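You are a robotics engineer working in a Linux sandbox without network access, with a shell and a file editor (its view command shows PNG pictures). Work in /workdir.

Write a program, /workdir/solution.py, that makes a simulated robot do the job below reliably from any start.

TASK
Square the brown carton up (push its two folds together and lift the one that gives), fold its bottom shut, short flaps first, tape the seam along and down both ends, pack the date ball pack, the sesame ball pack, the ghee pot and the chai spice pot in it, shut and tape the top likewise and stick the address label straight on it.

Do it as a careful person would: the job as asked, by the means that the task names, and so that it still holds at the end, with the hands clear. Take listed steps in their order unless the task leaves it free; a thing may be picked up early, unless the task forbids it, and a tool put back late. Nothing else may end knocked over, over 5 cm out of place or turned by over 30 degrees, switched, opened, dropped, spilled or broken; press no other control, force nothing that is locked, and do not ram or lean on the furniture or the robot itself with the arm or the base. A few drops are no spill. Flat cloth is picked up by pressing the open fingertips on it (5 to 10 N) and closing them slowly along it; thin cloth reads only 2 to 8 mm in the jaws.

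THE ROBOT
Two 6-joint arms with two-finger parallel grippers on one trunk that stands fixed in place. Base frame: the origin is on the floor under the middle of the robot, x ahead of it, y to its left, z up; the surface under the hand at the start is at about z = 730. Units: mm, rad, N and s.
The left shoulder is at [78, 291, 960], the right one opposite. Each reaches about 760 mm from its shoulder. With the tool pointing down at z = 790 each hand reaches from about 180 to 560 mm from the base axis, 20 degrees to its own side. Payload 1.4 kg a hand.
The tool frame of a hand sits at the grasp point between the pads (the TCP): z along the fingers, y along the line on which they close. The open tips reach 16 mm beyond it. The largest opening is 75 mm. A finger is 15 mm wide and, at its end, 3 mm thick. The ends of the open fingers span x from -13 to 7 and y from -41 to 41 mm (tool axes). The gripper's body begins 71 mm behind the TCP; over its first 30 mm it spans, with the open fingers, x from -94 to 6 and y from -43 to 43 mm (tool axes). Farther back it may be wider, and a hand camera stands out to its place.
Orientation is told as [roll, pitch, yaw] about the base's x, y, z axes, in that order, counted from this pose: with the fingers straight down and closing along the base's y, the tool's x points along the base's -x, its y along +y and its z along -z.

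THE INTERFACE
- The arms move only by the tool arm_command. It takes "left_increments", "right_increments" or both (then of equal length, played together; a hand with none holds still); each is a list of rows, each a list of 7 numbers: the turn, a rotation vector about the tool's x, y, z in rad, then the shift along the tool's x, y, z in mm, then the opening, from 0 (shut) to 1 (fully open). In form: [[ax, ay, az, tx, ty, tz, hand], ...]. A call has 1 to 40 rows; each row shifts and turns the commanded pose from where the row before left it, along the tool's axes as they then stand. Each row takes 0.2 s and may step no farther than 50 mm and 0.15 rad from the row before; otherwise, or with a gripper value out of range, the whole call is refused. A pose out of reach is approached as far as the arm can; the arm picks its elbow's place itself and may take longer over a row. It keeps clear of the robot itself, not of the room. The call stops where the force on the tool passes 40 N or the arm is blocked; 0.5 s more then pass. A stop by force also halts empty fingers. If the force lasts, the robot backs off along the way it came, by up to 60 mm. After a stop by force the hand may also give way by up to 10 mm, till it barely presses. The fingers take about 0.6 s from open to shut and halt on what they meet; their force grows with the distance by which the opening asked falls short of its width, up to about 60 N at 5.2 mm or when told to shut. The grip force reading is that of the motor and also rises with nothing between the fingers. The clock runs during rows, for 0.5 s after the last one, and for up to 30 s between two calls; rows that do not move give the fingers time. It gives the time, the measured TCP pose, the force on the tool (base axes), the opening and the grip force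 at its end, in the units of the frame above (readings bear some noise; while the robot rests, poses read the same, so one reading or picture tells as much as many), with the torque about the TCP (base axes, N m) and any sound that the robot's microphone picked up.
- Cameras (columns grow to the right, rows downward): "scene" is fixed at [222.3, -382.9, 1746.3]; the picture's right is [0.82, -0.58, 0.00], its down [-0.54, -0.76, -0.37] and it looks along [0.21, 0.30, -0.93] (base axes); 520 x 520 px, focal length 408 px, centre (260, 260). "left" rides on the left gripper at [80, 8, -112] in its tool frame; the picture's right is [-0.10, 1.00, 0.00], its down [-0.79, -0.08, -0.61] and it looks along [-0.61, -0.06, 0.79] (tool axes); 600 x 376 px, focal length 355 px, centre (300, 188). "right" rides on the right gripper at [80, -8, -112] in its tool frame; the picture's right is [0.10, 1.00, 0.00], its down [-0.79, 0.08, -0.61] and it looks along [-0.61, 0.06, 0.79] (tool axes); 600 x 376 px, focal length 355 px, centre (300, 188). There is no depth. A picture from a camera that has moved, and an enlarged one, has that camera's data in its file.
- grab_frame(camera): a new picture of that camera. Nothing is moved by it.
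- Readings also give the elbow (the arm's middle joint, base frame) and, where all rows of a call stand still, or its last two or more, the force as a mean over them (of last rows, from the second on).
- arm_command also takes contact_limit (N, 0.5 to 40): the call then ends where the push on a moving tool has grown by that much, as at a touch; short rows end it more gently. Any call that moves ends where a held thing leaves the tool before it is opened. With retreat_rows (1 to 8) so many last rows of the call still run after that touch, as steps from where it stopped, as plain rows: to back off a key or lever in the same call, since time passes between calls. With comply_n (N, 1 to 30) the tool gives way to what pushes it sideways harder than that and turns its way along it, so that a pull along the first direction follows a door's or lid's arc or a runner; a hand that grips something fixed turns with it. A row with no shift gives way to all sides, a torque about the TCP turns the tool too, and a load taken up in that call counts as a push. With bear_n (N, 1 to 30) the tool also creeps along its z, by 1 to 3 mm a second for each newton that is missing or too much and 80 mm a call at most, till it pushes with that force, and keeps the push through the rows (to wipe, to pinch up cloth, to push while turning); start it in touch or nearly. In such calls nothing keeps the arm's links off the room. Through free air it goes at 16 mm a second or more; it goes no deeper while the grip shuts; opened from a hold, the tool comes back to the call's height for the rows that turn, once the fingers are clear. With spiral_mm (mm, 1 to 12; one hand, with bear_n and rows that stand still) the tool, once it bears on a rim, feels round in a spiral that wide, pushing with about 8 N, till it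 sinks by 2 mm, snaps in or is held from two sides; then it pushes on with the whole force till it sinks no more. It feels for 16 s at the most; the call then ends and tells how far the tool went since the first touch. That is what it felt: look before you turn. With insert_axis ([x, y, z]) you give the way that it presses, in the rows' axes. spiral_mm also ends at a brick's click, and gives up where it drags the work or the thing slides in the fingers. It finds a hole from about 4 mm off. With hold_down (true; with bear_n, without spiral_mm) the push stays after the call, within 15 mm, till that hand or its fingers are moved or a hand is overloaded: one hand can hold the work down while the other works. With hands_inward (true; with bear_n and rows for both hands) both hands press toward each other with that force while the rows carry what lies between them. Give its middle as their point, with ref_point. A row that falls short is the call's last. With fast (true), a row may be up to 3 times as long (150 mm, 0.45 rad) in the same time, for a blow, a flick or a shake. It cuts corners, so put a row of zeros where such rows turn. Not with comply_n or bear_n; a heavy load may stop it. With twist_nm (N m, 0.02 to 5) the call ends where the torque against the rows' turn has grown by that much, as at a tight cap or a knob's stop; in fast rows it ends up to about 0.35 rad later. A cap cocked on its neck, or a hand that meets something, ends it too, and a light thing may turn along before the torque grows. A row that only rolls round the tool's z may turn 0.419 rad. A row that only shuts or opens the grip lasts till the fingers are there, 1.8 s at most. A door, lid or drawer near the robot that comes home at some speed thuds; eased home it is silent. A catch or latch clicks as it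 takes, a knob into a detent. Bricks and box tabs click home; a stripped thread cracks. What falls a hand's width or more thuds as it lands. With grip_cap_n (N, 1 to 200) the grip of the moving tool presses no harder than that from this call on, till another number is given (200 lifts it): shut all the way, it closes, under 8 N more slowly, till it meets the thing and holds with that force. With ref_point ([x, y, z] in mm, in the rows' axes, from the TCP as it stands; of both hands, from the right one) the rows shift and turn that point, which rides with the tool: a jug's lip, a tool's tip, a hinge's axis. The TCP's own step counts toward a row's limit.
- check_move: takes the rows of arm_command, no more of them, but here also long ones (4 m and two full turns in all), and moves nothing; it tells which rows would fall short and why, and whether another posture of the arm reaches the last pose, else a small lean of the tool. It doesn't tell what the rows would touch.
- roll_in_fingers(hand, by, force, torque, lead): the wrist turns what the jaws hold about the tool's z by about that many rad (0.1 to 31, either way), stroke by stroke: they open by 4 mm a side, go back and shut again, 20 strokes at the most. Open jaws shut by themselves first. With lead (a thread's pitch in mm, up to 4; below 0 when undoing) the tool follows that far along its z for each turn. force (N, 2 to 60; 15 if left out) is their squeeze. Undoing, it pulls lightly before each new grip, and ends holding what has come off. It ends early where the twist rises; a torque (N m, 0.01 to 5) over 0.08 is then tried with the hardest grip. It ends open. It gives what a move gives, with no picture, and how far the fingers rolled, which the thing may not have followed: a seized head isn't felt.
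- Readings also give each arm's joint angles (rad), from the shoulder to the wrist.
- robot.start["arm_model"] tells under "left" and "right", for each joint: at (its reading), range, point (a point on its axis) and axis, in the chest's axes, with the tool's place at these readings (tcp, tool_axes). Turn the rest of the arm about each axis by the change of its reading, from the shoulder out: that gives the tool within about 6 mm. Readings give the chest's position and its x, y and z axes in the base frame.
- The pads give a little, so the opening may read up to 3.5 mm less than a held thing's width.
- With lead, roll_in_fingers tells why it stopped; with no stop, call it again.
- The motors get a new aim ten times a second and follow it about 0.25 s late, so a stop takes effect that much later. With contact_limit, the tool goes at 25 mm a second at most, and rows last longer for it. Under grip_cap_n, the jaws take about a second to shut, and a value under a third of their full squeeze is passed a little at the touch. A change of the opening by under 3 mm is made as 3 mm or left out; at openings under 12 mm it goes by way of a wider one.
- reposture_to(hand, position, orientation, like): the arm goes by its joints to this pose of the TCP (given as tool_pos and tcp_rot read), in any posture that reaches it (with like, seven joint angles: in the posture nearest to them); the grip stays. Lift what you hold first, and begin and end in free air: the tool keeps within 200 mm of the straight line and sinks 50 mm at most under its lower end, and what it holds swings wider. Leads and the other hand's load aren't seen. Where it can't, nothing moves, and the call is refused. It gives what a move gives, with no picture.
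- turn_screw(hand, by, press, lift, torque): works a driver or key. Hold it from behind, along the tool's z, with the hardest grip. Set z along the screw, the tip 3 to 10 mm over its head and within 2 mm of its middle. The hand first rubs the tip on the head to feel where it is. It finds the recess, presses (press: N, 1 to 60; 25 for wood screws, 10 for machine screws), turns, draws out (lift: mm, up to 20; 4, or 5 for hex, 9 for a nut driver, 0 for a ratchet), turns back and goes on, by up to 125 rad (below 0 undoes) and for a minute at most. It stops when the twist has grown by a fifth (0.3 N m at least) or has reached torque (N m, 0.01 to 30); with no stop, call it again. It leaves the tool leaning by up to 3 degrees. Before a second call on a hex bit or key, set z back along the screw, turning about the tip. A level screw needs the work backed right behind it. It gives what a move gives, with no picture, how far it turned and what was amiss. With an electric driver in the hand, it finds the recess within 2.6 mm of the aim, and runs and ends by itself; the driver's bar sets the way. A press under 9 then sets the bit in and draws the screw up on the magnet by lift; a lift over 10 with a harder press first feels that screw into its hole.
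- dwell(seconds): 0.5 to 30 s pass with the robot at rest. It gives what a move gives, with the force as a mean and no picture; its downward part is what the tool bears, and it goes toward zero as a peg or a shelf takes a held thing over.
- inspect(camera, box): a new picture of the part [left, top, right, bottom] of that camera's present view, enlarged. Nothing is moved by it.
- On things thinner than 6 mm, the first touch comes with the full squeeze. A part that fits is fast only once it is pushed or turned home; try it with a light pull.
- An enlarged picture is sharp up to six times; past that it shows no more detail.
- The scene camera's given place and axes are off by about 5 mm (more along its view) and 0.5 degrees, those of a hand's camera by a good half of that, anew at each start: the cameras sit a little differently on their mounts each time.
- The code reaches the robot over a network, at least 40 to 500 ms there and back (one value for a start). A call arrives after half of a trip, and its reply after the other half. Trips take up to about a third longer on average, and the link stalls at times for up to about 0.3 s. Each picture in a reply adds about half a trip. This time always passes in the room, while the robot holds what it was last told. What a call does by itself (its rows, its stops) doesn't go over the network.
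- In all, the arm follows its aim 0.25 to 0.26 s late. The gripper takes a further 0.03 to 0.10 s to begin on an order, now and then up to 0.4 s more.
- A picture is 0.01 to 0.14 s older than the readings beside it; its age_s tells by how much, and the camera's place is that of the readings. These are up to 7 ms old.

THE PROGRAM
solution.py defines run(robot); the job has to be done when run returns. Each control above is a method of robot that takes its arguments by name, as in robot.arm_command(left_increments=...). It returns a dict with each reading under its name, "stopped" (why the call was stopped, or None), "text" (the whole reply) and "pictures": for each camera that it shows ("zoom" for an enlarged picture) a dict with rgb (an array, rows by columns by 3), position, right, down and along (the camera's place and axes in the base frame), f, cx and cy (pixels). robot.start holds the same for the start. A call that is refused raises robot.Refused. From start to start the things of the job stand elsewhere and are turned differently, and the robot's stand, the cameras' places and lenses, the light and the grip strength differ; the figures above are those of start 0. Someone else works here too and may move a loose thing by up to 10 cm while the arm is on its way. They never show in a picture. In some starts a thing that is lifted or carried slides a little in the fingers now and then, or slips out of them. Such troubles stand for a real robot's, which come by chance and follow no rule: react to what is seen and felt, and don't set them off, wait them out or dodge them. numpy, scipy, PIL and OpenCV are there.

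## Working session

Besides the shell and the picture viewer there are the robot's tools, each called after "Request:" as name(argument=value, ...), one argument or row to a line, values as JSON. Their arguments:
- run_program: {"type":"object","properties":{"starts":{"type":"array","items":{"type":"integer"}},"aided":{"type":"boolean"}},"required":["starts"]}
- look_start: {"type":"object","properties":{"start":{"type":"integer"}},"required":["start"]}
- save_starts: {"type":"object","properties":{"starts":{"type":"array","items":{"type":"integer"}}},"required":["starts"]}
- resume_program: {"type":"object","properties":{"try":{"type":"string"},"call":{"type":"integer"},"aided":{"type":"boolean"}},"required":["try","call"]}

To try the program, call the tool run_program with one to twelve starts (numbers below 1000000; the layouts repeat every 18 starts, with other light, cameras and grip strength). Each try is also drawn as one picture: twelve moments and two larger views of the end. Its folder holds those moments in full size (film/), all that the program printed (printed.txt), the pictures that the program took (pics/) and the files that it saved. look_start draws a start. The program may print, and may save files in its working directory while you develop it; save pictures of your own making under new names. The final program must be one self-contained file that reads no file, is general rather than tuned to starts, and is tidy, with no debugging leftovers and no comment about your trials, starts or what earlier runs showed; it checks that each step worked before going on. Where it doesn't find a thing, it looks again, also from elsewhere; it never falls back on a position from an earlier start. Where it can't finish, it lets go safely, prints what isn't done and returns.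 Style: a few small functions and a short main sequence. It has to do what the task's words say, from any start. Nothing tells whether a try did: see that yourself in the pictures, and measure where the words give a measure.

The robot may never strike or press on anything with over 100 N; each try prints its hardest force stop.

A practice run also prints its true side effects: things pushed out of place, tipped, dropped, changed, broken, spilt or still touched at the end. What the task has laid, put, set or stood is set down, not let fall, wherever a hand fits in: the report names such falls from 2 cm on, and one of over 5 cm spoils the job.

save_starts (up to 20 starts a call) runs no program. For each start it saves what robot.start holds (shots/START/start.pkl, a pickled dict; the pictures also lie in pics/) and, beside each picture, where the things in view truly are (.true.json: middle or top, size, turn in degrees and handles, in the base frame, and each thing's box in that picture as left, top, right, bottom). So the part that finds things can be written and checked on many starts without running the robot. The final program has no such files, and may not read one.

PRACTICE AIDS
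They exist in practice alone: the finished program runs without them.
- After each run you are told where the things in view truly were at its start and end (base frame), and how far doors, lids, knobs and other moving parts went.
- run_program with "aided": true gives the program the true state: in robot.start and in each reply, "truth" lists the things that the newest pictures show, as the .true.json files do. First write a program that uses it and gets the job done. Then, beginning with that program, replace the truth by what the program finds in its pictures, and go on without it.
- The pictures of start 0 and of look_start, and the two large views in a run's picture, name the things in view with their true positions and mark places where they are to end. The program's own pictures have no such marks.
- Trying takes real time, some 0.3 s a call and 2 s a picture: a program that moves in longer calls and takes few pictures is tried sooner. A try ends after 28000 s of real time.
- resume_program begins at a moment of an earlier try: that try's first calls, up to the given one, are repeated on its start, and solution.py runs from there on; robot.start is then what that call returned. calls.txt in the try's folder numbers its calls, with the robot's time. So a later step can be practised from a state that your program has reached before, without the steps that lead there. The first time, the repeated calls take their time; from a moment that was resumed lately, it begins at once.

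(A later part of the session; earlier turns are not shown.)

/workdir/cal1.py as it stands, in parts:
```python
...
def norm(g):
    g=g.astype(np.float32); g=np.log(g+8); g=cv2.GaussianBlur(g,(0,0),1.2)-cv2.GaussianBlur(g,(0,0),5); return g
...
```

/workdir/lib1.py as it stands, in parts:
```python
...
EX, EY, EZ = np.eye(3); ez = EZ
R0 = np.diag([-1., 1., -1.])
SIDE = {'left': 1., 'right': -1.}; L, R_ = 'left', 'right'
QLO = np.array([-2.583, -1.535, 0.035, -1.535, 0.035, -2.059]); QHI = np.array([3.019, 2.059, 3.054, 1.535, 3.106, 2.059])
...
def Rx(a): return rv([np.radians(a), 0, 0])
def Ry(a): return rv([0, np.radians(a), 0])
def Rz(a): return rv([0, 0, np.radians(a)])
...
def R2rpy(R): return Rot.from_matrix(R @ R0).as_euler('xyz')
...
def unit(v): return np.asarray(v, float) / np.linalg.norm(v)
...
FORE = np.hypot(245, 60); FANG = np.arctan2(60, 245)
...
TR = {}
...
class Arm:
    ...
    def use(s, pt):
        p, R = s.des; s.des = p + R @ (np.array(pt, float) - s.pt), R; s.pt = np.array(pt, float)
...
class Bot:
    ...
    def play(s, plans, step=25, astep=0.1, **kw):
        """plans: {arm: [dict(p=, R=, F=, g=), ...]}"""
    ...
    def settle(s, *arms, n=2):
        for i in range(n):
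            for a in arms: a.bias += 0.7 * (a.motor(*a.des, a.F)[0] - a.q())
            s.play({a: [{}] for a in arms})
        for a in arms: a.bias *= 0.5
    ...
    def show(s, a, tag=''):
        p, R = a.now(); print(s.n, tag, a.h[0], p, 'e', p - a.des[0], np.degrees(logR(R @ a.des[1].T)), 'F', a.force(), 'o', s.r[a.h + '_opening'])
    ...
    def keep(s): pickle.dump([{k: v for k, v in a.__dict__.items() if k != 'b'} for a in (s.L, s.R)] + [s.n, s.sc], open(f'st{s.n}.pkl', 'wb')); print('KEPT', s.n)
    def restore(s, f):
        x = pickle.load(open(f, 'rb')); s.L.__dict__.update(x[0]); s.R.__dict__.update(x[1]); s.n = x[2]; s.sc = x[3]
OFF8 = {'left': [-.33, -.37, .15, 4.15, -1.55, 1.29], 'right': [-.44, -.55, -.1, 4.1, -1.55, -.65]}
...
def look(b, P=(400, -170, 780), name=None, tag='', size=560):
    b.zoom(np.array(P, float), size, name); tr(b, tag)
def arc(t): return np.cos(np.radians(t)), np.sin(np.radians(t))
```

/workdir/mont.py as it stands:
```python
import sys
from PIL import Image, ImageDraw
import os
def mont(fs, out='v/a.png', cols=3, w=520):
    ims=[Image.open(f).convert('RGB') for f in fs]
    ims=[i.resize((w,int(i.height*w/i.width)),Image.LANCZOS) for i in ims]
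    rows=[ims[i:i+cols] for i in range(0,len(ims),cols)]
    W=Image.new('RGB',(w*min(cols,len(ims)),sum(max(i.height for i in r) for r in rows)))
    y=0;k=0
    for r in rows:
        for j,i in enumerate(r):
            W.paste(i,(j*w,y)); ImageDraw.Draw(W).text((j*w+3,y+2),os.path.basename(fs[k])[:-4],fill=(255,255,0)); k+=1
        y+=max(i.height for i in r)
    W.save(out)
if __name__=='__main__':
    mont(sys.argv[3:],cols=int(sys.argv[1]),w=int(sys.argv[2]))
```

Request:
resume_program(
  try="021_start8",
  call=17,
  aided=true,
)

```text
start 8: the program ran to its end; ended at 69 s after 20 calls; force stops 0; side effects: none; picture: runs/022_start8/film.png
truly, at the start (base frame, mm): brown carton middle [397.0, -88.0, 732.0], turned -104.0 degrees; date ball pack middle [422.0, 142.0, 761.0], turned -153.0 degrees; brown carton inside top [354.0, -77.0, 808.0], turned -104.0 degrees; sesame ball pack middle [383.0, 217.0, 761.0], turned -153.0 degrees; ghee pot middle [380.0, 322.0, 763.0], turned -153.0 degrees; chai spice pot middle [300.0, 281.0, 761.0], turned -153.0 degrees; address label middle [612.0, 22.0, 805.0], turned -66.0 degrees; order board middle [376.0, 231.0, 736.0], turned -153.0 degrees; brown carton front bottom flap middle [311.0, -66.0, 732.0], turned to 0.0 degrees (shut 90.0, open 0.0); brown carton left bottom flap middle [323.0, -33.0, 738.0], turned to 0.0 degrees (shut 90.0, open 0.0); brown carton left wall middle [405.0, -54.0, 738.0], turned to 2.0 degrees (shut 90.0, open 0.0); brown carton back bottom flap middle [273.0, -211.0, 741.0], turned to 0.0 degrees (shut 90.0, open 0.0); brown carton back wall middle [360.0, -233.0, 741.0], turned to 178.0 degrees (shut 90.0, open 0.0); brown carton left top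 flap middle [488.0, -75.0, 738.0], turned to 0.0 degrees (shut 90.0, open 0.0); brown carton front top flap middle [483.0, -110.0, 732.0], turned to 0.0 degrees (shut 90.0, open 0.0); brown carton back top flap middle [446.0, -255.0, 741.0], turned to 0.0 degrees (shut 90.0, open 0.0)
truly, at the end (base frame, mm): brown carton middle [387.0, -124.0, 732.0], turned -102.0 degrees; date ball pack middle [422.0, 142.0, 761.0], turned -153.0 degrees; sesame ball pack middle [383.0, 217.0, 761.0], turned -153.0 degrees; ghee pot middle [380.0, 322.0, 763.0], turned -153.0 degrees; chai spice pot middle [300.0, 281.0, 761.0], turned -153.0 degrees; address label middle [612.0, 22.0, 805.0], turned -66.0 degrees; brown carton back wall middle [387.0, -126.0, 885.0], turned to 90.9 degrees (shut 90.0, open 0.0); brown carton back top flap middle [474.0, -144.0, 886.0], turned to -0.8 degrees (shut 90.0, open 0.0); brown carton back bottom flap middle [300.0, -107.0, 885.0], turned to 0.0 degrees (shut 90.0, open 0.0); brown carton right wall middle [364.0, -234.0, 809.0], turned to 89.1 degrees (shut 90.0, open 0.0); brown carton right top flap middle [447.0, -252.0, 808.0], turned to -0.0 degrees (shut 90.0, open 0.0); brown carton right bottom flap middle [281.0, -217.0, 808.0], turned to -0.0 degrees (shut 90.0, open 0.0); order board middle [376.0, 231.0, 736.0], turned -153.0 degrees; brown carton left wall middle [410.0, -15.0, 809.0], turned to 89.1 degrees (shut 90.0, open 0.0); brown carton left top flap middle [493.0, -34.0, 809.0], turned to 1.3 degrees (shut 90.0, open 0.0); brown carton front top flap middle [474.0, -142.0, 732.0], turned to 0.1 degrees (shut 90.0, open 0.0)
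truly, parts that move: brown carton front bottom flap turns from 90 (shut) to 0 (open) degrees: 0 at the start, 0 to 0.1 on the way, 0.1 at the end; brown carton left bottom flap turns from 90 (shut) to 0 (open) degrees: 0 at the start, 0 to 0 on the way, 0 at the end; brown carton left wall turns from 90 (shut) to 0 (open) degrees: 2 at the start, 2 to 135 on the way, 89.1 at the end; brown carton back bottom flap turns from 90 (shut) to 0 (open) degrees: 0 at the start, 0 to 0 on the way, 0 at the end; brown carton back wall turns from 90 (shut) to 0 (open) degrees: 178 at the start, 45 to 178 on the way, 90.9 at the end; brown carton left top flap turns from 90 (shut) to 0 (open) degrees: 0 at the start, 0 to 3.4 on the way, 1.3 at the end; brown carton front top flap turns from 90 (shut) to 0 (open) degrees: 0 at the start, 0 to 0.1 on the way, 0.1 at the end; brown carton back top flap turns from 90 (shut) to 0 (open) degrees: 0 at the start, -0.8 to 0 on the way, -0.8 at the end
21  r [ 375.1 -185.9  885.5] e [ 3.2 14.4  0.9] [ 4.2 -1.1  0.3] F [  1.6   0.5 -12.4] o 40.6
22  r [ 381.1 -162.7  883.2] e [ 4.  14.7 -1.2] [ 4.1 -0.8  0.2] F [ 0.9 -1.9 -9.7] o 40.6
23  r [ 387.  -141.   877.1] e [ 4.  11.4 -2.8] [ 3.3 -0.4 -0.1] F [ 0.6 -3.1 -9.2] o 40.6
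24  r [ 385.6 -127.9  859.7] e [ -2.9   0.5 -11.3] [0.5 1.2 0.4] F [ 0.2 -3.4 -5.3] o 40.2
25  r [ 385.5 -126.4  850.1] e [ -8.1 -20.   -7.8] [-3.6  2.5  0.4] F [-0.1 -2.  -6.4] o 40.2
26  r [ 386.5 -125.   850.9] e [ -9.4 -28.8   1. ] [-5.1  2.8  0.4] F [-0.1 -1.6 -9.7] o 39.8
  T 130 C[387, -124, 732] y-102 t0 bB0 bT-1 bW45 fB0 fT0 lW135 rB-0 rT-0 rW135
KEPT 27
28  r [ 386.2 -129.2  851.1] e [ -5.  -12.1 -13.8] [-3.3  2.   0.1] F [ 0.1 -0.3 -0.4] o 40.2
29  r [ 382.3 -146.7  864.1] e [ -3.4  -6.5 -11.8] [-2.2  1.3 -0.1] F [ 0.1 -0.  -0.1] o 40.2
30  r [ 379.2 -166.1  874.4] e [-0.9 -1.3 -8.3] [-0.9  0.9  0.1] F [ 0.2 -0.3 -0.6] o 40.2
31  r [ 373.6 -187.1  881.5] e [-0.6  3.1 -3.5] [ 0.3  0.8 -0.1] F [ 0.6 -0.4 -2. ] o 40.2
  T 90 C[387, -124, 732] y-102 t0 bB0 bT-1 bW71 fB0 fT0 lW109 rB-0 rT-0 rW109
  T free C[387, -124, 732] y-102 t0 bB0 bT-1 bW91 fT0 lT1 lW89 rB-0 rW89
  T 10 s C[387, -124, 732] y-102 t0 bB0 bT-1 bW91 fT0 lT1 lW89 rB-0 rW89
KEPT 37
```

```bash
cd /workdir
cat > exp.py <<'E'
def run(robot):
    b = Bot(robot, OFF8); b.restore('/workdir/runs/022_start8/st37.pkl'); l, r = b.L, b.R
    G = Rz(-12); u = G @ [0, -1, 0]; v = G @ EX; c = np.array([387, -125, 809.])
    RL = G @ Rz(8) @ Rx(-35) @ Ry(-15) @ R0; RR = G @ Rz(-8) @ Rx(35) @ Ry(-15) @ R0
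    l.use([3, -3, 16]); r.use([3, 3, 16])
    def at(P, f, w=114): return {l: [dict(p=P - w * u, F=f * u, R=RL, g=0)], r: [dict(p=P + w * u, F=-f * u, R=RR, g=0)]}
    P = c - 36 * v
    b.play(at(P + 110 * ez, 0, 150)); b.play(at(P, 0, 130)); b.settle(l, r); b.play(at(P, 0, 117), step=5); b.show(l); b.show(r)
    b.play(at(P, 5), step=3); b.show(l); b.show(r); look(b, name='g0'); b.keep()
    E = c + 124 * v - 79 * ez; k = 1
    for t in range(10, 91, 10):
        co, s = arc(t); Q = E + (-160 * co + 79 * s) * v + (160 * s + 79 * co + 2) * ez - t / 90 * 150 * v
        b.play(at(Q, 5), step=6)
        if t % 30 == 0: b.show(l); b.show(r); look(b, name=f'g{k}'); k += 1
    b.keep()
E
cat lib1.py exp.py > solution.py
```

```text
(no output)
```

Request:
resume_program(
  try="022_start8",
  call=37,
  aided=true,
)

```text
start 8: the program ran to its end; ended at 94 s after 19 calls; force stops 0; side effects: post carton right is still touched; post carton left is still touched; picture: runs/023_start8/film.png
truly, at the start (base frame, mm): brown carton middle [397.0, -88.0, 732.0], turned -104.0 degrees; date ball pack middle [422.0, 142.0, 761.0], turned -153.0 degrees; brown carton inside top [354.0, -77.0, 808.0], turned -104.0 degrees; sesame ball pack middle [383.0, 217.0, 761.0], turned -153.0 degrees; ghee pot middle [380.0, 322.0, 763.0], turned -153.0 degrees; chai spice pot middle [300.0, 281.0, 761.0], turned -153.0 degrees; address label middle [612.0, 22.0, 805.0], turned -66.0 degrees; order board middle [376.0, 231.0, 736.0], turned -153.0 degrees; brown carton front bottom flap middle [311.0, -66.0, 732.0], turned to 0.0 degrees (shut 90.0, open 0.0); brown carton left bottom flap middle [323.0, -33.0, 738.0], turned to 0.0 degrees (shut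 90.0, open 0.0); brown carton left wall middle [405.0, -54.0, 738.0], turned to 2.0 degrees (shut 90.0, open 0.0); brown carton back bottom flap middle [273.0, -211.0, 741.0], turned to 0.0 degrees (shut 90.0, open 0.0); brown carton back wall middle [360.0, -233.0, 741.0], turned to 178.0 degrees (shut 90.0, open 0.0); brown carton left top flap middle [488.0, -75.0, 738.0], turned to 0.0 degrees (shut 90.0, open 0.0); brown carton front top flap middle [483.0, -110.0, 732.0], turned to 0.0 degrees (shut 90.0, open 0.0); brown carton back top flap middle [446.0, -255.0, 741.0], turned to 0.0 degrees (shut 90.0, open 0.0)
truly, at the end (base frame, mm): brown carton middle [376.0, -107.0, 870.0], turned -100.0 degrees; date ball pack middle [422.0, 142.0, 761.0], turned -153.0 degrees; brown carton inside top [454.0, -121.0, 911.0], turned -100.0 degrees; sesame ball pack middle [383.0, 217.0, 761.0], turned -153.0 degrees; chai spice pot middle [300.0, 281.0, 761.0], turned -153.0 degrees; address label middle [612.0, 22.0, 805.0], turned -66.0 degrees; brown carton right wall middle [428.0, -244.0, 867.0], turned to 79.5 degrees (shut 90.0, open 0.0); brown carton left wall middle [468.0, -24.0, 865.0], turned to 79.5 degrees (shut 90.0, open 0.0); brown carton left bottom flap middle [473.0, -24.0, 950.0], turned to 0.0 degrees (shut 90.0, open 0.0); brown carton right bottom flap middle [432.0, -244.0, 952.0], turned to -0.0 degrees (shut 90.0, open 0.0); brown carton right top flap middle [423.0, -244.0, 783.0], turned to -0.0 degrees (shut 90.0, open 0.0); brown carton left top flap middle [463.0, -25.0, 780.0], turned to 1.3 degrees (shut 90.0, open 0.0); brown carton back wall middle [520.0, -161.0, 862.0], turned to 100.5 degrees (shut 90.0, open 0.0); brown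 carton front bottom flap middle [381.0, -107.0, 959.0], turned to 0.1 degrees (shut 90.0, open 0.0); brown carton back bottom flap middle [525.0, -161.0, 951.0], turned to 0.0 degrees (shut 90.0, open 0.0); brown carton back top flap middle [515.0, -161.0, 773.0], turned to -0.8 degrees (shut 90.0, open 0.0)
truly, parts that move: brown carton front bottom flap turns from 90 (shut) to 0 (open) degrees: 0 at the start, 0 to 0.1 on the way, 0.1 at the end; brown carton left bottom flap turns from 90 (shut) to 0 (open) degrees: 0 at the start, 0 to 0 on the way, 0 at the end; brown carton left wall turns from 90 (shut) to 0 (open) degrees: 2 at the start, 2 to 135 on the way, 79.5 at the end; brown carton back bottom flap turns from 90 (shut) to 0 (open) degrees: 0 at the start, 0 to 0 on the way, 0 at the end; brown carton back wall turns from 90 (shut) to 0 (open) degrees: 178 at the start, 45 to 178 on the way, 100.5 at the end; brown carton left top flap turns from 90 (shut) to 0 (open) degrees: 0 at the start, 0 to 3.4 on the way, 1.3 at the end; brown carton front top flap turns from 90 (shut) to 0 (open) degrees: 0 at the start, 0 to 0 on the way, 0 at the end; brown carton back top flap turns from 90 (shut) to 0 (open) degrees: 0 at the start, -0.8 to 0 on the way, -0.8 at the end
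42  l [373.6  -1.3 808. ] e [-2.5  1.8 -1. ] [ 0.1  0.4 -0.3] F [ 0.7 -1.3 -1.4] o 0.0
42  r [ 326.9 -231.4  808.9] e [-0.5  0.6 -0.1] [0.4 0.2 0.1] F [ 1.5  1.3 -2.5] o 0.0
43  l [373.8 -10.1 811.6] e [-1.7 -4.1  2.6] [-0.9  0.2 -0.4] F [-0.7 -4.2 -0.4] o 0.0
43  r [ 326.8 -226.5  809. ] e [-1.2  2.5 -0. ] [1.1 0.1 0.3] F [ 2.   5.4 -2.2] o 0.0
  T  C[388, -119, 732] y-103 t0 bB0 bT-1 bW91 fB0 lB0 lT1 lW89 rB-0 rT-0 rW89
KEPT 44
47  l [380.5 -10.5 872. ] e [-5.6 -2.2 -8.4] [ 0.1  1.1 -0.3] F [-1.5 -1.9  2.6] o 0.0
47  r [ 339.  -228.1  877.7] e [ 0.2  3.2 -2.8] [1.  0.3 0.3] F [0.  3.  1.1] o 0.0
  T  C[361, -108, 794] y-101 t27 bB0 bT-1 bW98 fB0 lB0 lT1 lW82 rB-0 rT-0 rW82
51  l [419.1 -18.7 908.6] e [-3.7 -2.6 -1.4] [-0.2  0.2 -0.3] F [-1.2 -3.7  0.6] o 0.0
51  r [ 374.2 -236.3  908. ] e [-1.2  2.8 -2.1] [0.5 0.2 0.2] F [0.7 4.1 0.4] o 0.0
  T  C[337, -100, 890] y-100 t94 bB0 bT-1 bW99 fB0 lB0 lT1 lW81 rB-0 rT-0 rW81
55  l [458.  -28.2 888.8] e [-4.6 -3.7 -3.2] [-0.1  0.7 -0.2] F [-1.2 -3.4  1. ] o 0.0
55  r [ 411.7 -244.8  889.5] e [-3.4  2.7 -2.5] [0.5 0.9 0.1] F [1.4 4.6 0. ] o 0.0
  T  C[376, -107, 870] y-100 t93 bB0 bT-1 bW100 fB0 lB0 lT1 lW80 rB-0 rT-0 rW80
KEPT 56
```

```bash
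cd /workdir; python3 mont.py 4 450 runs/023_start8/g[0-3].png
```

```text
(no output)
```

View /workdir/v/a.png

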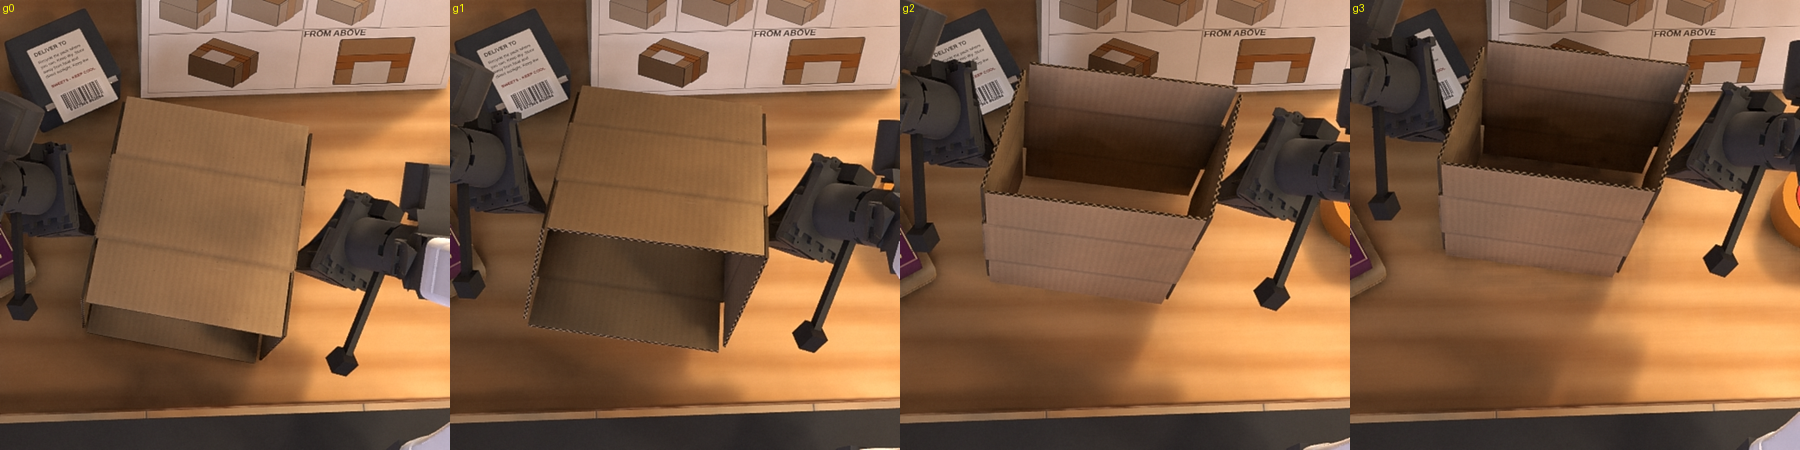

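```bash
cd /workdir
cat >> lib1.py <<'E'
def flap(H, n, a, rho=55):
    c, s = arc(a); return H + rho * (c * ez - s * n) + 4 * (s * ez + c * n)
E
cat > exp.py <<'E'
def run(robot):
    b = Bot(robot, OFF8); b.restore('/workdir/runs/023_start8/st56.pkl'); l, r = b.L, b.R
    def at(P, yaw, f, w=114):
        G = Rz(yaw); u = G @ [0, -1, 0]
        return {l: [dict(p=P - w * u, F=f * u, R=G @ Rz(8) @ Rx(-35) @ Ry(-20) @ R0, g=0)], r: [dict(p=P + w * u, F=-f * u, R=G @ Rz(-8) @ Rx(35) @ Ry(-10) @ R0, g=0)]}
    P = np.array([400, -140, 905.])
    b.play(at(P, -12, 5), step=8)
    for y in (-25, -37, -50): b.play(at(P, y, 5), step=8)
    b.show(l); b.show(r); look(b, name='g0')
    b.play(at(P - 16 * ez, -50, 5), step=4); b.play(at(P - 16 * ez, -50, 0, 117), step=4); b.play(at(P - 16 * ez, -50, 0, 135), step=6); look(b, name='g1'); b.keep()
    G = Rz(-50); u = G @ [0, -1, 0]; c = np.array([*(np.add(TR['brown carton left wall']['centre'], TR['brown carton right wall']['centre']) / 2)[:2], 901.]); print(c)
    RL, RR = G @ Rx(-22) @ Ry(-25) @ R0, G @ Rx(22) @ Ry(-5) @ R0
    b.play({l: [dict(p=c - 130 * u + 55 * ez, R=RL)], r: [dict(p=c + 130 * u + 55 * ez, R=RR)]}); b.settle(l, r)
    for A in ((0, 15, 30, 45), (60, 75, 90), (105, 120, 135)):
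        b.play({l: [dict(p=flap(c - 110 * u, -u, a)) for a in A], r: [dict(p=flap(c + 110 * u, u, a)) for a in A]}, step=6); b.show(l); b.show(r); look(b, tag=A[-1], name=f'f{A[-1]}')
    A = (120, 105, 90, 70)
    b.play({l: [dict(p=flap(c - 110 * u, -u, a)) for a in A], r: [dict(p=flap(c + 110 * u, u, a)) for a in A]}, step=6)
    b.play({l: [dict(p=c - 110 * u + 100 * ez)], r: [dict(p=c + 110 * u + 100 * ez)]}); look(b, name='g2'); b.keep()
E
cat lib1.py exp.py > solution.py
```

```text
(no output)
```

Request:
resume_program(
  try="023_start8",
  call=56,
  aided=true,
)

```text
start 8: the program crashed; ended at 98 s after 3 calls; force stops 0; side effects: post carton right is still touched; post carton left is still touched; picture: runs/024_start8/film.png
truly, at the start (base frame, mm): brown carton middle [397.0, -88.0, 732.0], turned -104.0 degrees; date ball pack middle [422.0, 142.0, 761.0], turned -153.0 degrees; brown carton inside top [354.0, -77.0, 808.0], turned -104.0 degrees; sesame ball pack middle [383.0, 217.0, 761.0], turned -153.0 degrees; ghee pot middle [380.0, 322.0, 763.0], turned -153.0 degrees; chai spice pot middle [300.0, 281.0, 761.0], turned -153.0 degrees; address label middle [612.0, 22.0, 805.0], turned -66.0 degrees; order board middle [376.0, 231.0, 736.0], turned -153.0 degrees; brown carton front bottom flap middle [311.0, -66.0, 732.0], turned to 0.0 degrees (shut 90.0, open 0.0); brown carton left bottom flap middle [323.0, -33.0, 738.0], turned to 0.0 degrees (shut 90.0, open 0.0); brown carton left wall middle [405.0, -54.0, 738.0], turned to 2.0 degrees (shut 90.0, open 0.0); brown carton back bottom flap middle [273.0, -211.0, 741.0], turned to 0.0 degrees (shut 90.0, open 0.0); brown carton back wall middle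 [360.0, -233.0, 741.0], turned to 178.0 degrees (shut 90.0, open 0.0); brown carton left top flap middle [488.0, -75.0, 738.0], turned to 0.0 degrees (shut 90.0, open 0.0); brown carton front top flap middle [483.0, -110.0, 732.0], turned to 0.0 degrees (shut 90.0, open 0.0); brown carton back top flap middle [446.0, -255.0, 741.0], turned to 0.0 degrees (shut 90.0, open 0.0)
truly, at the end (base frame, mm): brown carton middle [357.0, -85.0, 877.0], turned -123.0 degrees; date ball pack middle [422.0, 142.0, 761.0], turned -153.0 degrees; brown carton inside top [421.0, -125.0, 923.0], turned -123.0 degrees; sesame ball pack middle [383.0, 217.0, 761.0], turned -153.0 degrees; ghee pot middle [380.0, 322.0, 763.0], turned -153.0 degrees; chai spice pot middle [300.0, 281.0, 761.0], turned -153.0 degrees; address label middle [612.0, 22.0, 805.0], turned -66.0 degrees; brown carton right wall middle [352.0, -231.0, 881.0], turned to 79.5 degrees (shut 90.0, open 0.0); brown carton left wall middle [474.0, -43.0, 876.0], turned to 79.5 degrees (shut 90.0, open 0.0); brown carton left bottom flap middle [474.0, -41.0, 961.0], turned to 0.0 degrees (shut 90.0, open 0.0); brown carton right bottom flap middle [352.0, -228.0, 966.0], turned to -0.0 degrees (shut 90.0, open 0.0); brown carton right top flap middle [352.0, -233.0, 797.0], turned to -0.0 degrees (shut 90.0, open 0.0); brown carton left top flap middle [474.0, -46.0, 791.0], turned to 1.3 degrees (shut 90.0, open 0.0); brown carton back wall middle [469.0, -189.0, 880.0], turned to 100.5 degrees (shut 90.0, open 0.0); brown carton front bottom flap middle [357.0, -82.0, 966.0], turned to 0.1 degrees (shut 90.0, open 0.0); brown carton back bottom flap middle [469.0, -187.0, 969.0], turned to 0.0 degrees (shut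 90.0, open 0.0)
truly, parts that move: brown carton front bottom flap turns from 90 (shut) to 0 (open) degrees: 0 at the start, 0 to 0.1 on the way, 0.1 at the end; brown carton left bottom flap turns from 90 (shut) to 0 (open) degrees: 0 at the start, 0 to 0 on the way, 0 at the end; brown carton left wall turns from 90 (shut) to 0 (open) degrees: 2 at the start, 2 to 89.1 on the way, 79.5 at the end; brown carton back bottom flap turns from 90 (shut) to 0 (open) degrees: 0 at the start, 0 to 0 on the way, 0 at the end; brown carton back wall turns from 90 (shut) to 0 (open) degrees: 178 at the start, 90.9 to 178 on the way, 100.5 at the end; brown carton left top flap turns from 90 (shut) to 0 (open) degrees: 0 at the start, 0 to 1.3 on the way, 1.3 at the end; brown carton front top flap turns from 90 (shut) to 0 (open) degrees: 0 at the start, 0 to 0 on the way, 0 at the end; brown carton back top flap turns from 90 (shut) to 0 (open) degrees: 0 at the start, -0.8 to 0 on the way, -0.8 at the end
Traceback (most recent call last):
  File "solution.py", line 177, in run
    for y in (-25, -37, -50): b.play(at(P, y, 5), step=8)
                              ~~~~~~^^^^^^^^^^^^^^^^^^^^^
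  File "solution.py", line 112, in play
    c = a.aim(p, R, F)
  File "solution.py", line 96, in aim
    m, q = s.motor(p, R, F)
           ~~~~~~~^^^^^^^^^
  File "solution.py", line 93, in motor
    if q is None: raise ValueError(f'unreachable {s.h} {p}')
                  ^^^^^^^^^^^^^^^^^^^^^^^^^^^^^^^^^^^^^^^^^^
ValueError: unreachable left [487.3 -66.7 905. ]
```

```bash
cd /workdir; cat >> lib1.py <<'E'
def ik_many(h, p, R):
    """Joint angles and margin to the limits for arrays of poses."""
    s = SIDE[h]; x, z = R[..., 0], R[..., 2]
    W = p - 166.3 * z - 44 * x - [60, 300 * s, 960]
    psi = np.arctan2(W[..., 1], W[..., 0]); er = np.stack([np.cos(psi), np.sin(psi), 0 * psi], -1); et = np.cross(EZ, er)
    dot = lambda a, b: (a * b).sum(-1)
    th = np.arctan2(-z[..., 2], dot(z, er)); lat = np.arcsin(np.clip(dot(z, et), -1, 1))
    r, hh = dot(W, er) - 20 - 74 * np.cos(th), W[..., 2] + 74 * np.sin(th)
    D = np.hypot(r, hh); c = (264 ** 2 + D * D - FORE ** 2) / (2 * 264 * D)
    q1 = np.arctan2(r, hh) - np.arccos(np.clip(c, -1, 1))
    fa = np.arctan2(-(hh - 264 * np.cos(q1)), r - 264 * np.sin(q1)) + FANG
    x0 = -np.sin(th)[..., None] * er - np.cos(th)[..., None] * EZ
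    roll = np.arctan2(dot(np.cross(x0, x), z), dot(x0, x))
    q = np.stack([-s * psi, q1, fa - q1 + np.pi / 2, th - fa, np.pi / 2 + s * lat, -s * roll], -1)
    m = np.minimum(q - QLO, QHI - q).min(-1)
    return q, np.minimum.reduce([m, (264 + FORE - D) / 100, 1.35 - abs(lat), (dot(W, er) - 130) / 200])
def hand_points(w=0):
    P = [(x, s * (w / 2 + t), z) for z, t, xs in ((16, 3, (3, -9)), (-8, 8, (5, -32)), (-28, 13, (5, -22, -50)), (-55, 21, (5, -45, -93))) for x in xs for s in (1, -1)]
    P += [(x, y, z) for x in (6, -44, -94) for y in (-43, 0, 43) for z in (-71, -98)]
    P += [(-44 + 36 * np.cos(a), 36 * np.sin(a), z) for a in np.arange(6) * 1.047 for z in (-135, -190)]
    P += [(88 + x, y, -120 + z) for x in (-14, 14) for y in (-22, 22) for z in (-14, 14)] + [(45, 0, -125), (10, 0, -125)]
    return np.array(P, float)
def box(c, size, R=np.eye(3)): return np.array(c, float), np.array(size, float) / 2, R
def clearance(P, boxes):
    d = np.full(P.shape[:-1], 1e3)
    for c, half, R in boxes:
        e = abs((P - c) @ R) - half
        d = np.minimum(d, np.linalg.norm(np.maximum(e, 0), axis=-1) + np.minimum(e.max(-1), 0))
    return d
TILTS = np.array([Rz(az) @ Ry(-t) @ Rz(yaw - az) @ R0 for t in range(0, 71, 7) for az in np.linspace(0, 360, int(t * .55) + 1, endpoint=False) for yaw in range(-180, 180, 15)])
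def choose(a, stages, Rs=TILTS, w=0, cost=None, pt=None):
    """stages: [(point, obstacles)]. The orientation that is best for all of them."""
    pt = a.pt if pt is None else np.array(pt, float)
    H = hand_points(w) - pt; need = np.clip(.15 * np.linalg.norm(H, axis=1) - 4, -4, 14)
    m = np.min([ik_many(a.h, np.asarray(p) - Rs @ pt, Rs)[1] for p, _ in stages], 0)
    keep = m > min(.05, m.max() - .1); Rs, m = Rs[keep], m[keep]; HR = np.einsum('nij,kj->nki', Rs, H)
    far = need > 0
    c = np.min([(clearance(HR[:, far] + p, B) / need[far].clip(3)).min(1) for p, B in stages], 0)
    score = np.minimum(m / .3, 1.3) + np.minimum(c, 1.3) + 3 * np.minimum(np.minimum(m / .3, c), 1) - (cost(Rs) if cost else 0)
    i = score.argmax(); z = Rs[i][:, 2]
    print('   choose', a.h[0], f'm {m[i]:.2f} c {c[i]:.1f} tilt {np.degrees(np.arccos(-z[2])):.0f} az {np.degrees(np.arctan2(z[1], z[0])):.0f} yaw {np.degrees(R2rpy(Rs[i])[2]):.0f}')
    return Rs[i]
def frame(x, z): x = unit(x); z = unit(z); return np.c_[x, np.cross(z, x), z]
def flapbox(H, n, a, length):
    c, s = arc(a); d = c * ez - s * n
    return box(H + 37 * d + 2 * (s * ez + c * n), (length, 4, 74), frame(np.cross(n, ez), d))
def carton(c, e1, short=0, long=(0, 0)):
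    """c: middle of the long hinges' level."""
    e2 = np.cross(ez, e1); h = c[2] - 730
    return [box(c - (h / 2 + 4) * ez, (226, 156, h), frame(e1, ez))] * (short <= 90) + [flapbox(c + 110 * s * e1 - 4 * ez, s * e1, short, 146) for s in (1, -1)] + [flapbox(c + 75 * s * e2, s * e2, a, 216) for s, a in zip((1, -1), long)] + [box(c + 77 * s * e2 - h / 2 * ez, (226, 4, h), frame(e1, ez)) for s in (1, -1)]
E
cat > exp.py <<'E'
def run(robot):
    b = Bot(robot, OFF8); b.restore('/workdir/runs/023_start8/st56.pkl'); l, r = b.L, b.R
    def at(P, yaw, f, w=114):
        G = Rz(yaw); u = G @ [0, -1, 0]; H = Rz(-12 + (yaw + 12) * .3)
        return {l: [dict(p=P - w * u, F=f * u, R=H @ Rz(8) @ Rx(-35 + (yaw + 12) * .2) @ Ry(-15) @ R0, g=0)], r: [dict(p=P + w * u, F=-f * u, R=G @ Rz(-8) @ Rx(35) @ Ry(-10) @ R0, g=0)]}
    P = np.array([350, -110, 905.])
    b.play(at(P, -12, 5), step=8)
    for y in (-25, -37, -45): b.play(at(P, y, 5), step=8)
    b.show(l); b.show(r); look(b, name='g0')
    b.play(at(P - 16 * ez, -45, 5), step=4); b.play(at(P - 16 * ez, -45, 0, 117), step=4); b.play(at(P - 16 * ez, -45, 0, 135), step=6); look(b, name='g1'); b.keep()
    e1 = Rz(TR['brown carton']['yaw'] + 180) @ EX; c = np.array([*(np.add(TR['brown carton left wall']['centre'], TR['brown carton right wall']['centre']) / 2)[:2], 905.]); print(c)
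    l.use([-3, 0, 16]); r.use([-3, 0, 16]); P = {a: lambda t, s=s: flap(c + 110 * s * e1 - 4 * ez, s * e1, t) + 3 * ez for a, s in ((l, 1), (r, -1))}
    RR = {a: choose(a, [(P[a](t), carton(c, e1, t) + [box(c - s * 125 * e1 + 100 * ez, (240, 500, 500), frame(e1, ez))]) for t in (0, 45, 90, 135)]) for a, s in ((l, 1), (r, -1))}
    b.play({a: [dict(p=P[a](0) + 30 * s * e1 + 30 * ez, R=RR[a])] for a, s in ((l, 1), (r, -1))}); b.settle(l, r)
    for A in ((-10, 0, 15, 30, 45), (60, 75, 90), (105, 120, 135)):
        b.play({a: [dict(p=P[a](t)) for t in A] for a in P}, step=6); b.show(l); b.show(r); look(b, tag=A[-1], name=f'f{A[-1]}')
    b.play({a: [dict(p=P[a](t)) for t in (120, 105, 90, 70)] for a in P}, step=6)
    b.play({a: [dict(p=a.des[0] - 80 * a.des[1][:, 2])] for a in P}); look(b, name='g2'); b.keep()
E
cat lib1.py exp.py > solution.py
cat > t.py <<'E'
exec(open('lib1.py').read())
class A: pass
l=A();l.h='left';r=A();r.h='right';l.pt=r.pt=np.array([-3,0,16.])
c=np.array([350,-110,905.]);e1=Rz(45)@EX
P = {a: lambda t, s=s: flap(c + 110 * s * e1 - 4 * ez, s * e1, t) + 3 * ez for a, s in ((l, 1), (r, -1))}
t0=time.time()
RR = {a: choose(a, [(P[a](t), carton(c, e1, t) + [box(c - s * 125 * e1 + 100 * ez, (240, 500, 500), frame(e1, ez))]) for t in (0, 45, 90, 135)]) for a, s in ((l, 1), (r, -1))}
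print(time.time()-t0,len(TILTS))
for yaw in (-12,-25,-37,-45):
    G = Rz(yaw); u = G @ [0, -1, 0]; H = Rz(-12 + (yaw + 12) * .3)
    for a,s,R in ((l,-1,H @ Rz(8) @ Rx(-35 + (yaw + 12) * .2) @ Ry(-15) @ R0),(r,1,G @ Rz(-8) @ Rx(35) @ Ry(-10) @ R0)):
        p=c+s*114*u; print(yaw,a.h,ik_many(a.h,p-R@a.pt,R)[1].round(2), (hand_points()[4:]-[3,3*s,16])@R.T@(s*u) .T@np.eye(len(hand_points())-4) .min() if 0 else ((hand_points()[4:]-[3,3*s,16])@R.T@(s*u)).min().round(1))
E
python3 t.py
```

```text
   choose l m 0.31 c 1.5 tilt 56 az -105 yaw -23
   choose r m 0.37 c 1.1 tilt 21 az -30 yaw -46
0.42548155784606934 5208
-12 left 0.97 7.7
-12 right 0.55 8.3
-25 left 0.88 2.0
-25 right 0.3 8.3
-37 left 0.8 -14.4
-37 right 0.11 8.3
-45 left 0.76 -25.4
-45 right 0.02 8.3
```

```bash
cd /workdir; cat >> lib1.py <<'E'
def near(R, k=1.): return lambda Rs: k * np.arccos(np.clip((np.einsum('nij,ij->n', Rs, R) - 1) / 2, -1, 1))
E
python3 - <<'E'
s=open('exp.py').read()
i=s.index("    def at(P, yaw"); j=s.index("    P = np.array([350")
s=s[:i]+"""    def at(P, yaw, f, w=114):
        e1 = Rz(yaw + 90) @ EX; o = {}
        for a, s in ((l, 1), (r, -1)):
            R = choose(a, [(P + 114 * s * e1, carton(P + 15 * ez, e1))], cost=near(a.des[1], 2)) if f and P[2] > 900 else a.des[1]
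            o[a] = [dict(p=P + w * s * e1, F=-f * s * e1, R=R)]
        return o
"""+s[j:]
open('exp.py','w').write(s)
E
cat lib1.py exp.py > solution.py
```

```text
(no output)
```

Request:
resume_program(
  try="023_start8",
  call=56,
  aided=true,
)

```text
start 8: the program ran to its end; ended at 130 s after 21 calls; force stops 0; side effects: none; picture: runs/025_start8/film.png
truly, at the start (base frame, mm): brown carton middle [397.0, -88.0, 732.0], turned -104.0 degrees; date ball pack middle [422.0, 142.0, 761.0], turned -153.0 degrees; brown carton inside top [354.0, -77.0, 808.0], turned -104.0 degrees; sesame ball pack middle [383.0, 217.0, 761.0], turned -153.0 degrees; ghee pot middle [380.0, 322.0, 763.0], turned -153.0 degrees; chai spice pot middle [300.0, 281.0, 761.0], turned -153.0 degrees; address label middle [612.0, 22.0, 805.0], turned -66.0 degrees; order board middle [376.0, 231.0, 736.0], turned -153.0 degrees; brown carton front bottom flap middle [311.0, -66.0, 732.0], turned to 0.0 degrees (shut 90.0, open 0.0); brown carton left bottom flap middle [323.0, -33.0, 738.0], turned to 0.0 degrees (shut 90.0, open 0.0); brown carton left wall middle [405.0, -54.0, 738.0], turned to 2.0 degrees (shut 90.0, open 0.0); brown carton back bottom flap middle [273.0, -211.0, 741.0], turned to 0.0 degrees (shut 90.0, open 0.0); brown carton back wall middle [360.0, -233.0, 741.0], turned to 178.0 degrees (shut 90.0, open 0.0); brown carton left top flap middle [488.0, -75.0, 738.0], turned to 0.0 degrees (shut 90.0, open 0.0); brown carton front top flap middle [483.0, -110.0, 732.0], turned to 0.0 degrees (shut 90.0, open 0.0); brown carton back top flap middle [446.0, -255.0, 741.0], turned to 0.0 degrees (shut 90.0, open 0.0)
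truly, at the end (base frame, mm): brown carton middle [370.0, -153.0, 856.0], turned -42.0 degrees; date ball pack middle [422.0, 142.0, 761.0], turned -153.0 degrees; brown carton inside top [422.0, -96.0, 901.0], turned -42.0 degrees; sesame ball pack middle [383.0, 217.0, 761.0], turned -153.0 degrees; chai spice pot middle [300.0, 281.0, 761.0], turned -153.0 degrees; address label middle [612.0, 22.0, 805.0], turned -66.0 degrees; brown carton left bottom flap middle [361.0, -55.0, 941.0], turned to -0.2 degrees (shut 90.0, open 0.0); brown carton front bottom flap middle [371.0, -153.0, 945.0], turned to 0.5 degrees (shut 90.0, open 0.0); brown carton back bottom flap middle [517.0, -108.0, 945.0], turned to -0.6 degrees (shut 90.0, open 0.0); brown carton left wall middle [361.0, -55.0, 856.0], turned to 57.9 degrees (shut 90.0, open 0.0); brown carton right bottom flap middle [526.0, -205.0, 941.0], turned to 1.3 degrees (shut 90.0, open 0.0); brown carton back wall middle [517.0, -109.0, 856.0], turned to 122.1 degrees (shut 90.0, open 0.0); brown carton right wall middle [526.0, -206.0, 856.0], turned to 57.9 degrees (shut 90.0, open 0.0); brown carton left top flap middle [362.0, -56.0, 772.0], turned to 1.1 degrees (shut 90.0, open 0.0); brown carton front top flap middle [371.0, -153.0, 768.0], turned to 0.5 degrees (shut 90.0, open 0.0); brown carton back top flap middle [517.0, -109.0, 768.0], turned to 0.0 degrees (shut 90.0, open 0.0)
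truly, parts that move: brown carton front bottom flap turns from 90 (shut) to 0 (open) degrees: 0 at the start, -0.5 to 0.5 on the way, 0.5 at the end; brown carton left bottom flap turns from 90 (shut) to 0 (open) degrees: 0 at the start, -0.2 to 2.2 on the way, -0.2 at the end; brown carton left wall turns from 90 (shut) to 0 (open) degrees: 2 at the start, 2 to 86.5 on the way, 57.9 at the end; brown carton back bottom flap turns from 90 (shut) to 0 (open) degrees: 0 at the start, -0.7 to 0 on the way, -0.6 at the end; brown carton back wall turns from 90 (shut) to 0 (open) degrees: 178 at the start, 93.5 to 178 on the way, 122.1 at the end; brown carton left top flap turns from 90 (shut) to 0 (open) degrees: 0 at the start, 0 to 1.3 on the way, 1.1 at the end; brown carton front top flap turns from 90 (shut) to 0 (open) degrees: 0 at the start, -0.9 to 1.1 on the way, 0.5 at the end; brown carton back top flap turns from 90 (shut) to 0 (open) degrees: 0 at the start, -0.8 to 1.7 on the way, 0 at the end
   choose l m 0.84 c 2.1 tilt 42 az -75 yaw 4
   choose r m 0.45 c 1.8 tilt 42 az 45 yaw -34
   choose l m 0.83 c 1.5 tilt 42 az -75 yaw 4
   choose r m 0.33 c 2.3 tilt 42 az 45 yaw -34
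   choose l m 0.68 c 1.9 tilt 49 az -80 yaw 3
   choose r m 0.35 c 1.4 tilt 35 az 54 yaw -31
   choose l m 0.69 c 1.4 tilt 49 az -80 yaw 3
   choose r m 0.37 c 1.3 tilt 56 az 70 yaw -26
60  l [426.  -27.1 900.4] e [-4.6  2.3 -4.6] [ 0.4  0.8 -0.3] F [-3.1 -4.  -0.2] o 0.0
60  r [ 271.  -192.4  901.8] e [ 1.6 -1.8 -3.2] [-1.2  0.4 -0.4] F [2.8 3.2 1.4] o 0.0
  T  C[315, -57, 855] y-130 t76 bB0 bT-1 bW94 fB0 lB0 lT1 lW86 rB-0 rT-0 rW86
  T  C[331, -87, 856] y-105 t90 bB0 bW117 fB0 fT1 lB0 lT1 lW63 rB-0 rT-0 rW63
KEPT 65
[ 389.5 -137.5  905. ]
   choose l m 0.41 c 1.6 tilt 49 az -107 yaw -104
   choose r m 0.52 c 1.4 tilt 49 az 67 yaw 79
69  l [414.2 -63.3 949.1] e [5.5 2.8 3.4] [ 0.3 -0.7  0.3] F [-0.2 -1.6 -1.1] o 0.0
69  r [ 370.8 -212.6  947.2] e [ 0.5 -3.7  1.5] [-0.5  0.3 -0.3] F [ 1.4  1.7 -1.6] o 0.0
  T 45 C[330, -99, 856] y-70 t90 bB-0 bT-0 bW135 fB-0 lB2 lT1 lW45 rB3 rT-0 rW45
71  l [408.6 -83.1 918.4] e [ 4.9  1.3 10.4] [-0.6 -0.6  0.3] F [ 0.2 -2.2 -2.7] o 0.0
71  r [ 380.5 -194.8  914.1] e [ 5.2 -4.2  6.1] [-0.3 -1.1 -0.5] F [ 1.8  2.6 -3.3] o 0.0
  T 90 C[346, -100, 856] y-62 t90 bB-1 bT-0 bW148 fB-0 fT-1 lB2 lT1 lW32 rB2 rT-0 rW32
73  l [411.7 -82.5 902.7] e [  4.5 -11.   34.7] [-5.6 -0.1 -0.7] F [ 2.2 -3.5 -8.5] o 0.0
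73  r [ 390.5 -190.1  903.8] e [18.6 13.4 35.8] [ 4.4 -6.4  2. ] F [  4.3   2.2 -10.3] o 0.0
  T 135 C[355, -92, 856] y-61 t90 bB-1 bT2 bW153 fB-0 lB2 lT1 lW27 rB2 rT-0 rW27
  T  C[370, -153, 856] y-42 t90 bB-1 bT0 bW122 fB0 fT0 lB-0 lT1 lW58 rB1 rW58
KEPT 77
```

```bash
cd /workdir; python3 mont.py 6 310 runs/025_start8/g0.png runs/025_start8/g1.png runs/025_start8/f45.png runs/025_start8/f90.png runs/025_start8/f135.png runs/025_start8/g2.png
```

```text
(no output)
```

View /workdir/v/a.png

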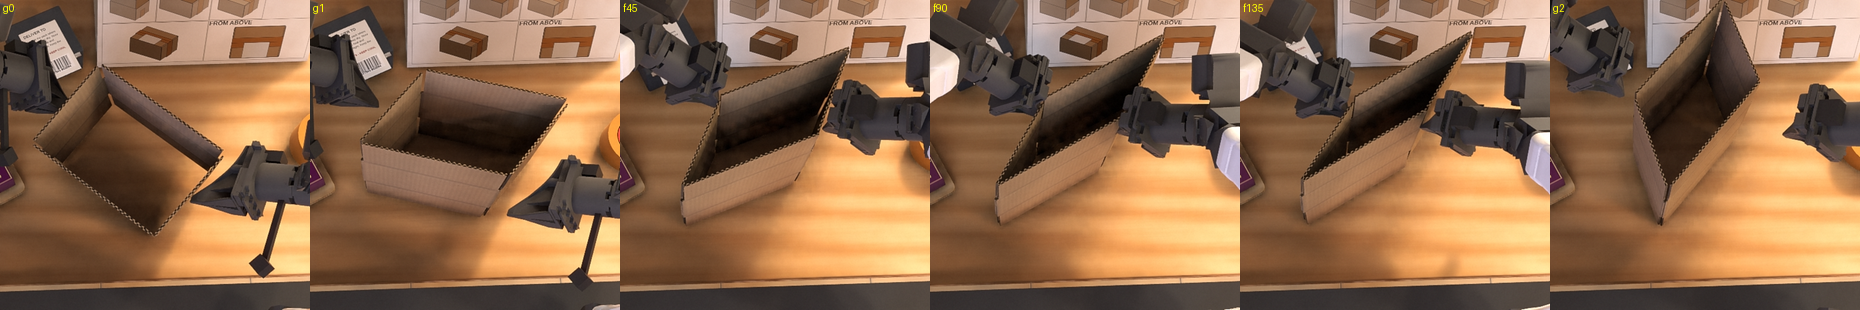

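```bash
cd /workdir
cat > exp.py <<'E'
def run(robot):
    b = Bot(robot, OFF8); b.restore('/workdir/runs/023_start8/st56.pkl'); l, r = b.L, b.R
    e1 = Rz(78) @ EX; S = ((l, 1), (r, -1))
    def at(P, f, w=114): return {a: [dict(p=P + w * s * e1, F=-f * s * e1)] for a, s in S}
    P = np.array([350, -130, 900.])
    b.play(at(P, 4), step=8); look(b)
    b.play(at(P - 8 * ez, 4), step=3); b.show(l); b.show(r); look(b)
    b.play(at(P - 8 * ez, 0, 116), step=3); b.play(at(P - 8 * ez, 0, 135), step=6); look(b, name='g1'); b.keep()
    c = np.array([*(np.add(TR['brown carton left wall']['centre'], TR['brown carton right wall']['centre']) / 2)[:2], 905.]); print(c)
    l.use([-3, 0, 16]); r.use([-3, 0, 16]); P = {a: lambda t, s=s: flap(c + 110 * s * e1 - 4 * ez, s * e1, t) + 3 * ez for a, s in S}
    RR = {a: choose(a, [(P[a](t), carton(c, e1, t) + [box(c - s * 125 * e1 + 100 * ez, (240, 500, 500), frame(e1, ez))]) for t in (0, 45, 90, 135)], cost=near(a.des[1], .5)) for a, s in S}
    b.play({a: [dict(p=P[a](0) + 30 * s * e1, R=RR[a])] for a, s in S}); b.settle(l, r)
    for A in ((-10, 0, 15), (30, 45), (60, 75, 90), (105, 120, 135)):
        b.play({a: [dict(p=P[a](t)) for t in A] for a in P}, step=6); b.show(l); b.show(r); look(b, tag=A[-1], name=f'f{A[-1]}')
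    b.play({a: [dict(p=P[a](t)) for t in (120, 105, 90, 70)] for a in P}, step=6)
    b.play({a: [dict(p=a.des[0] - 80 * a.des[1][:, 2])] for a in P}); look(b, name='g2'); b.keep()
E
cat lib1.py exp.py > solution.py
```

```text
(no output)
```

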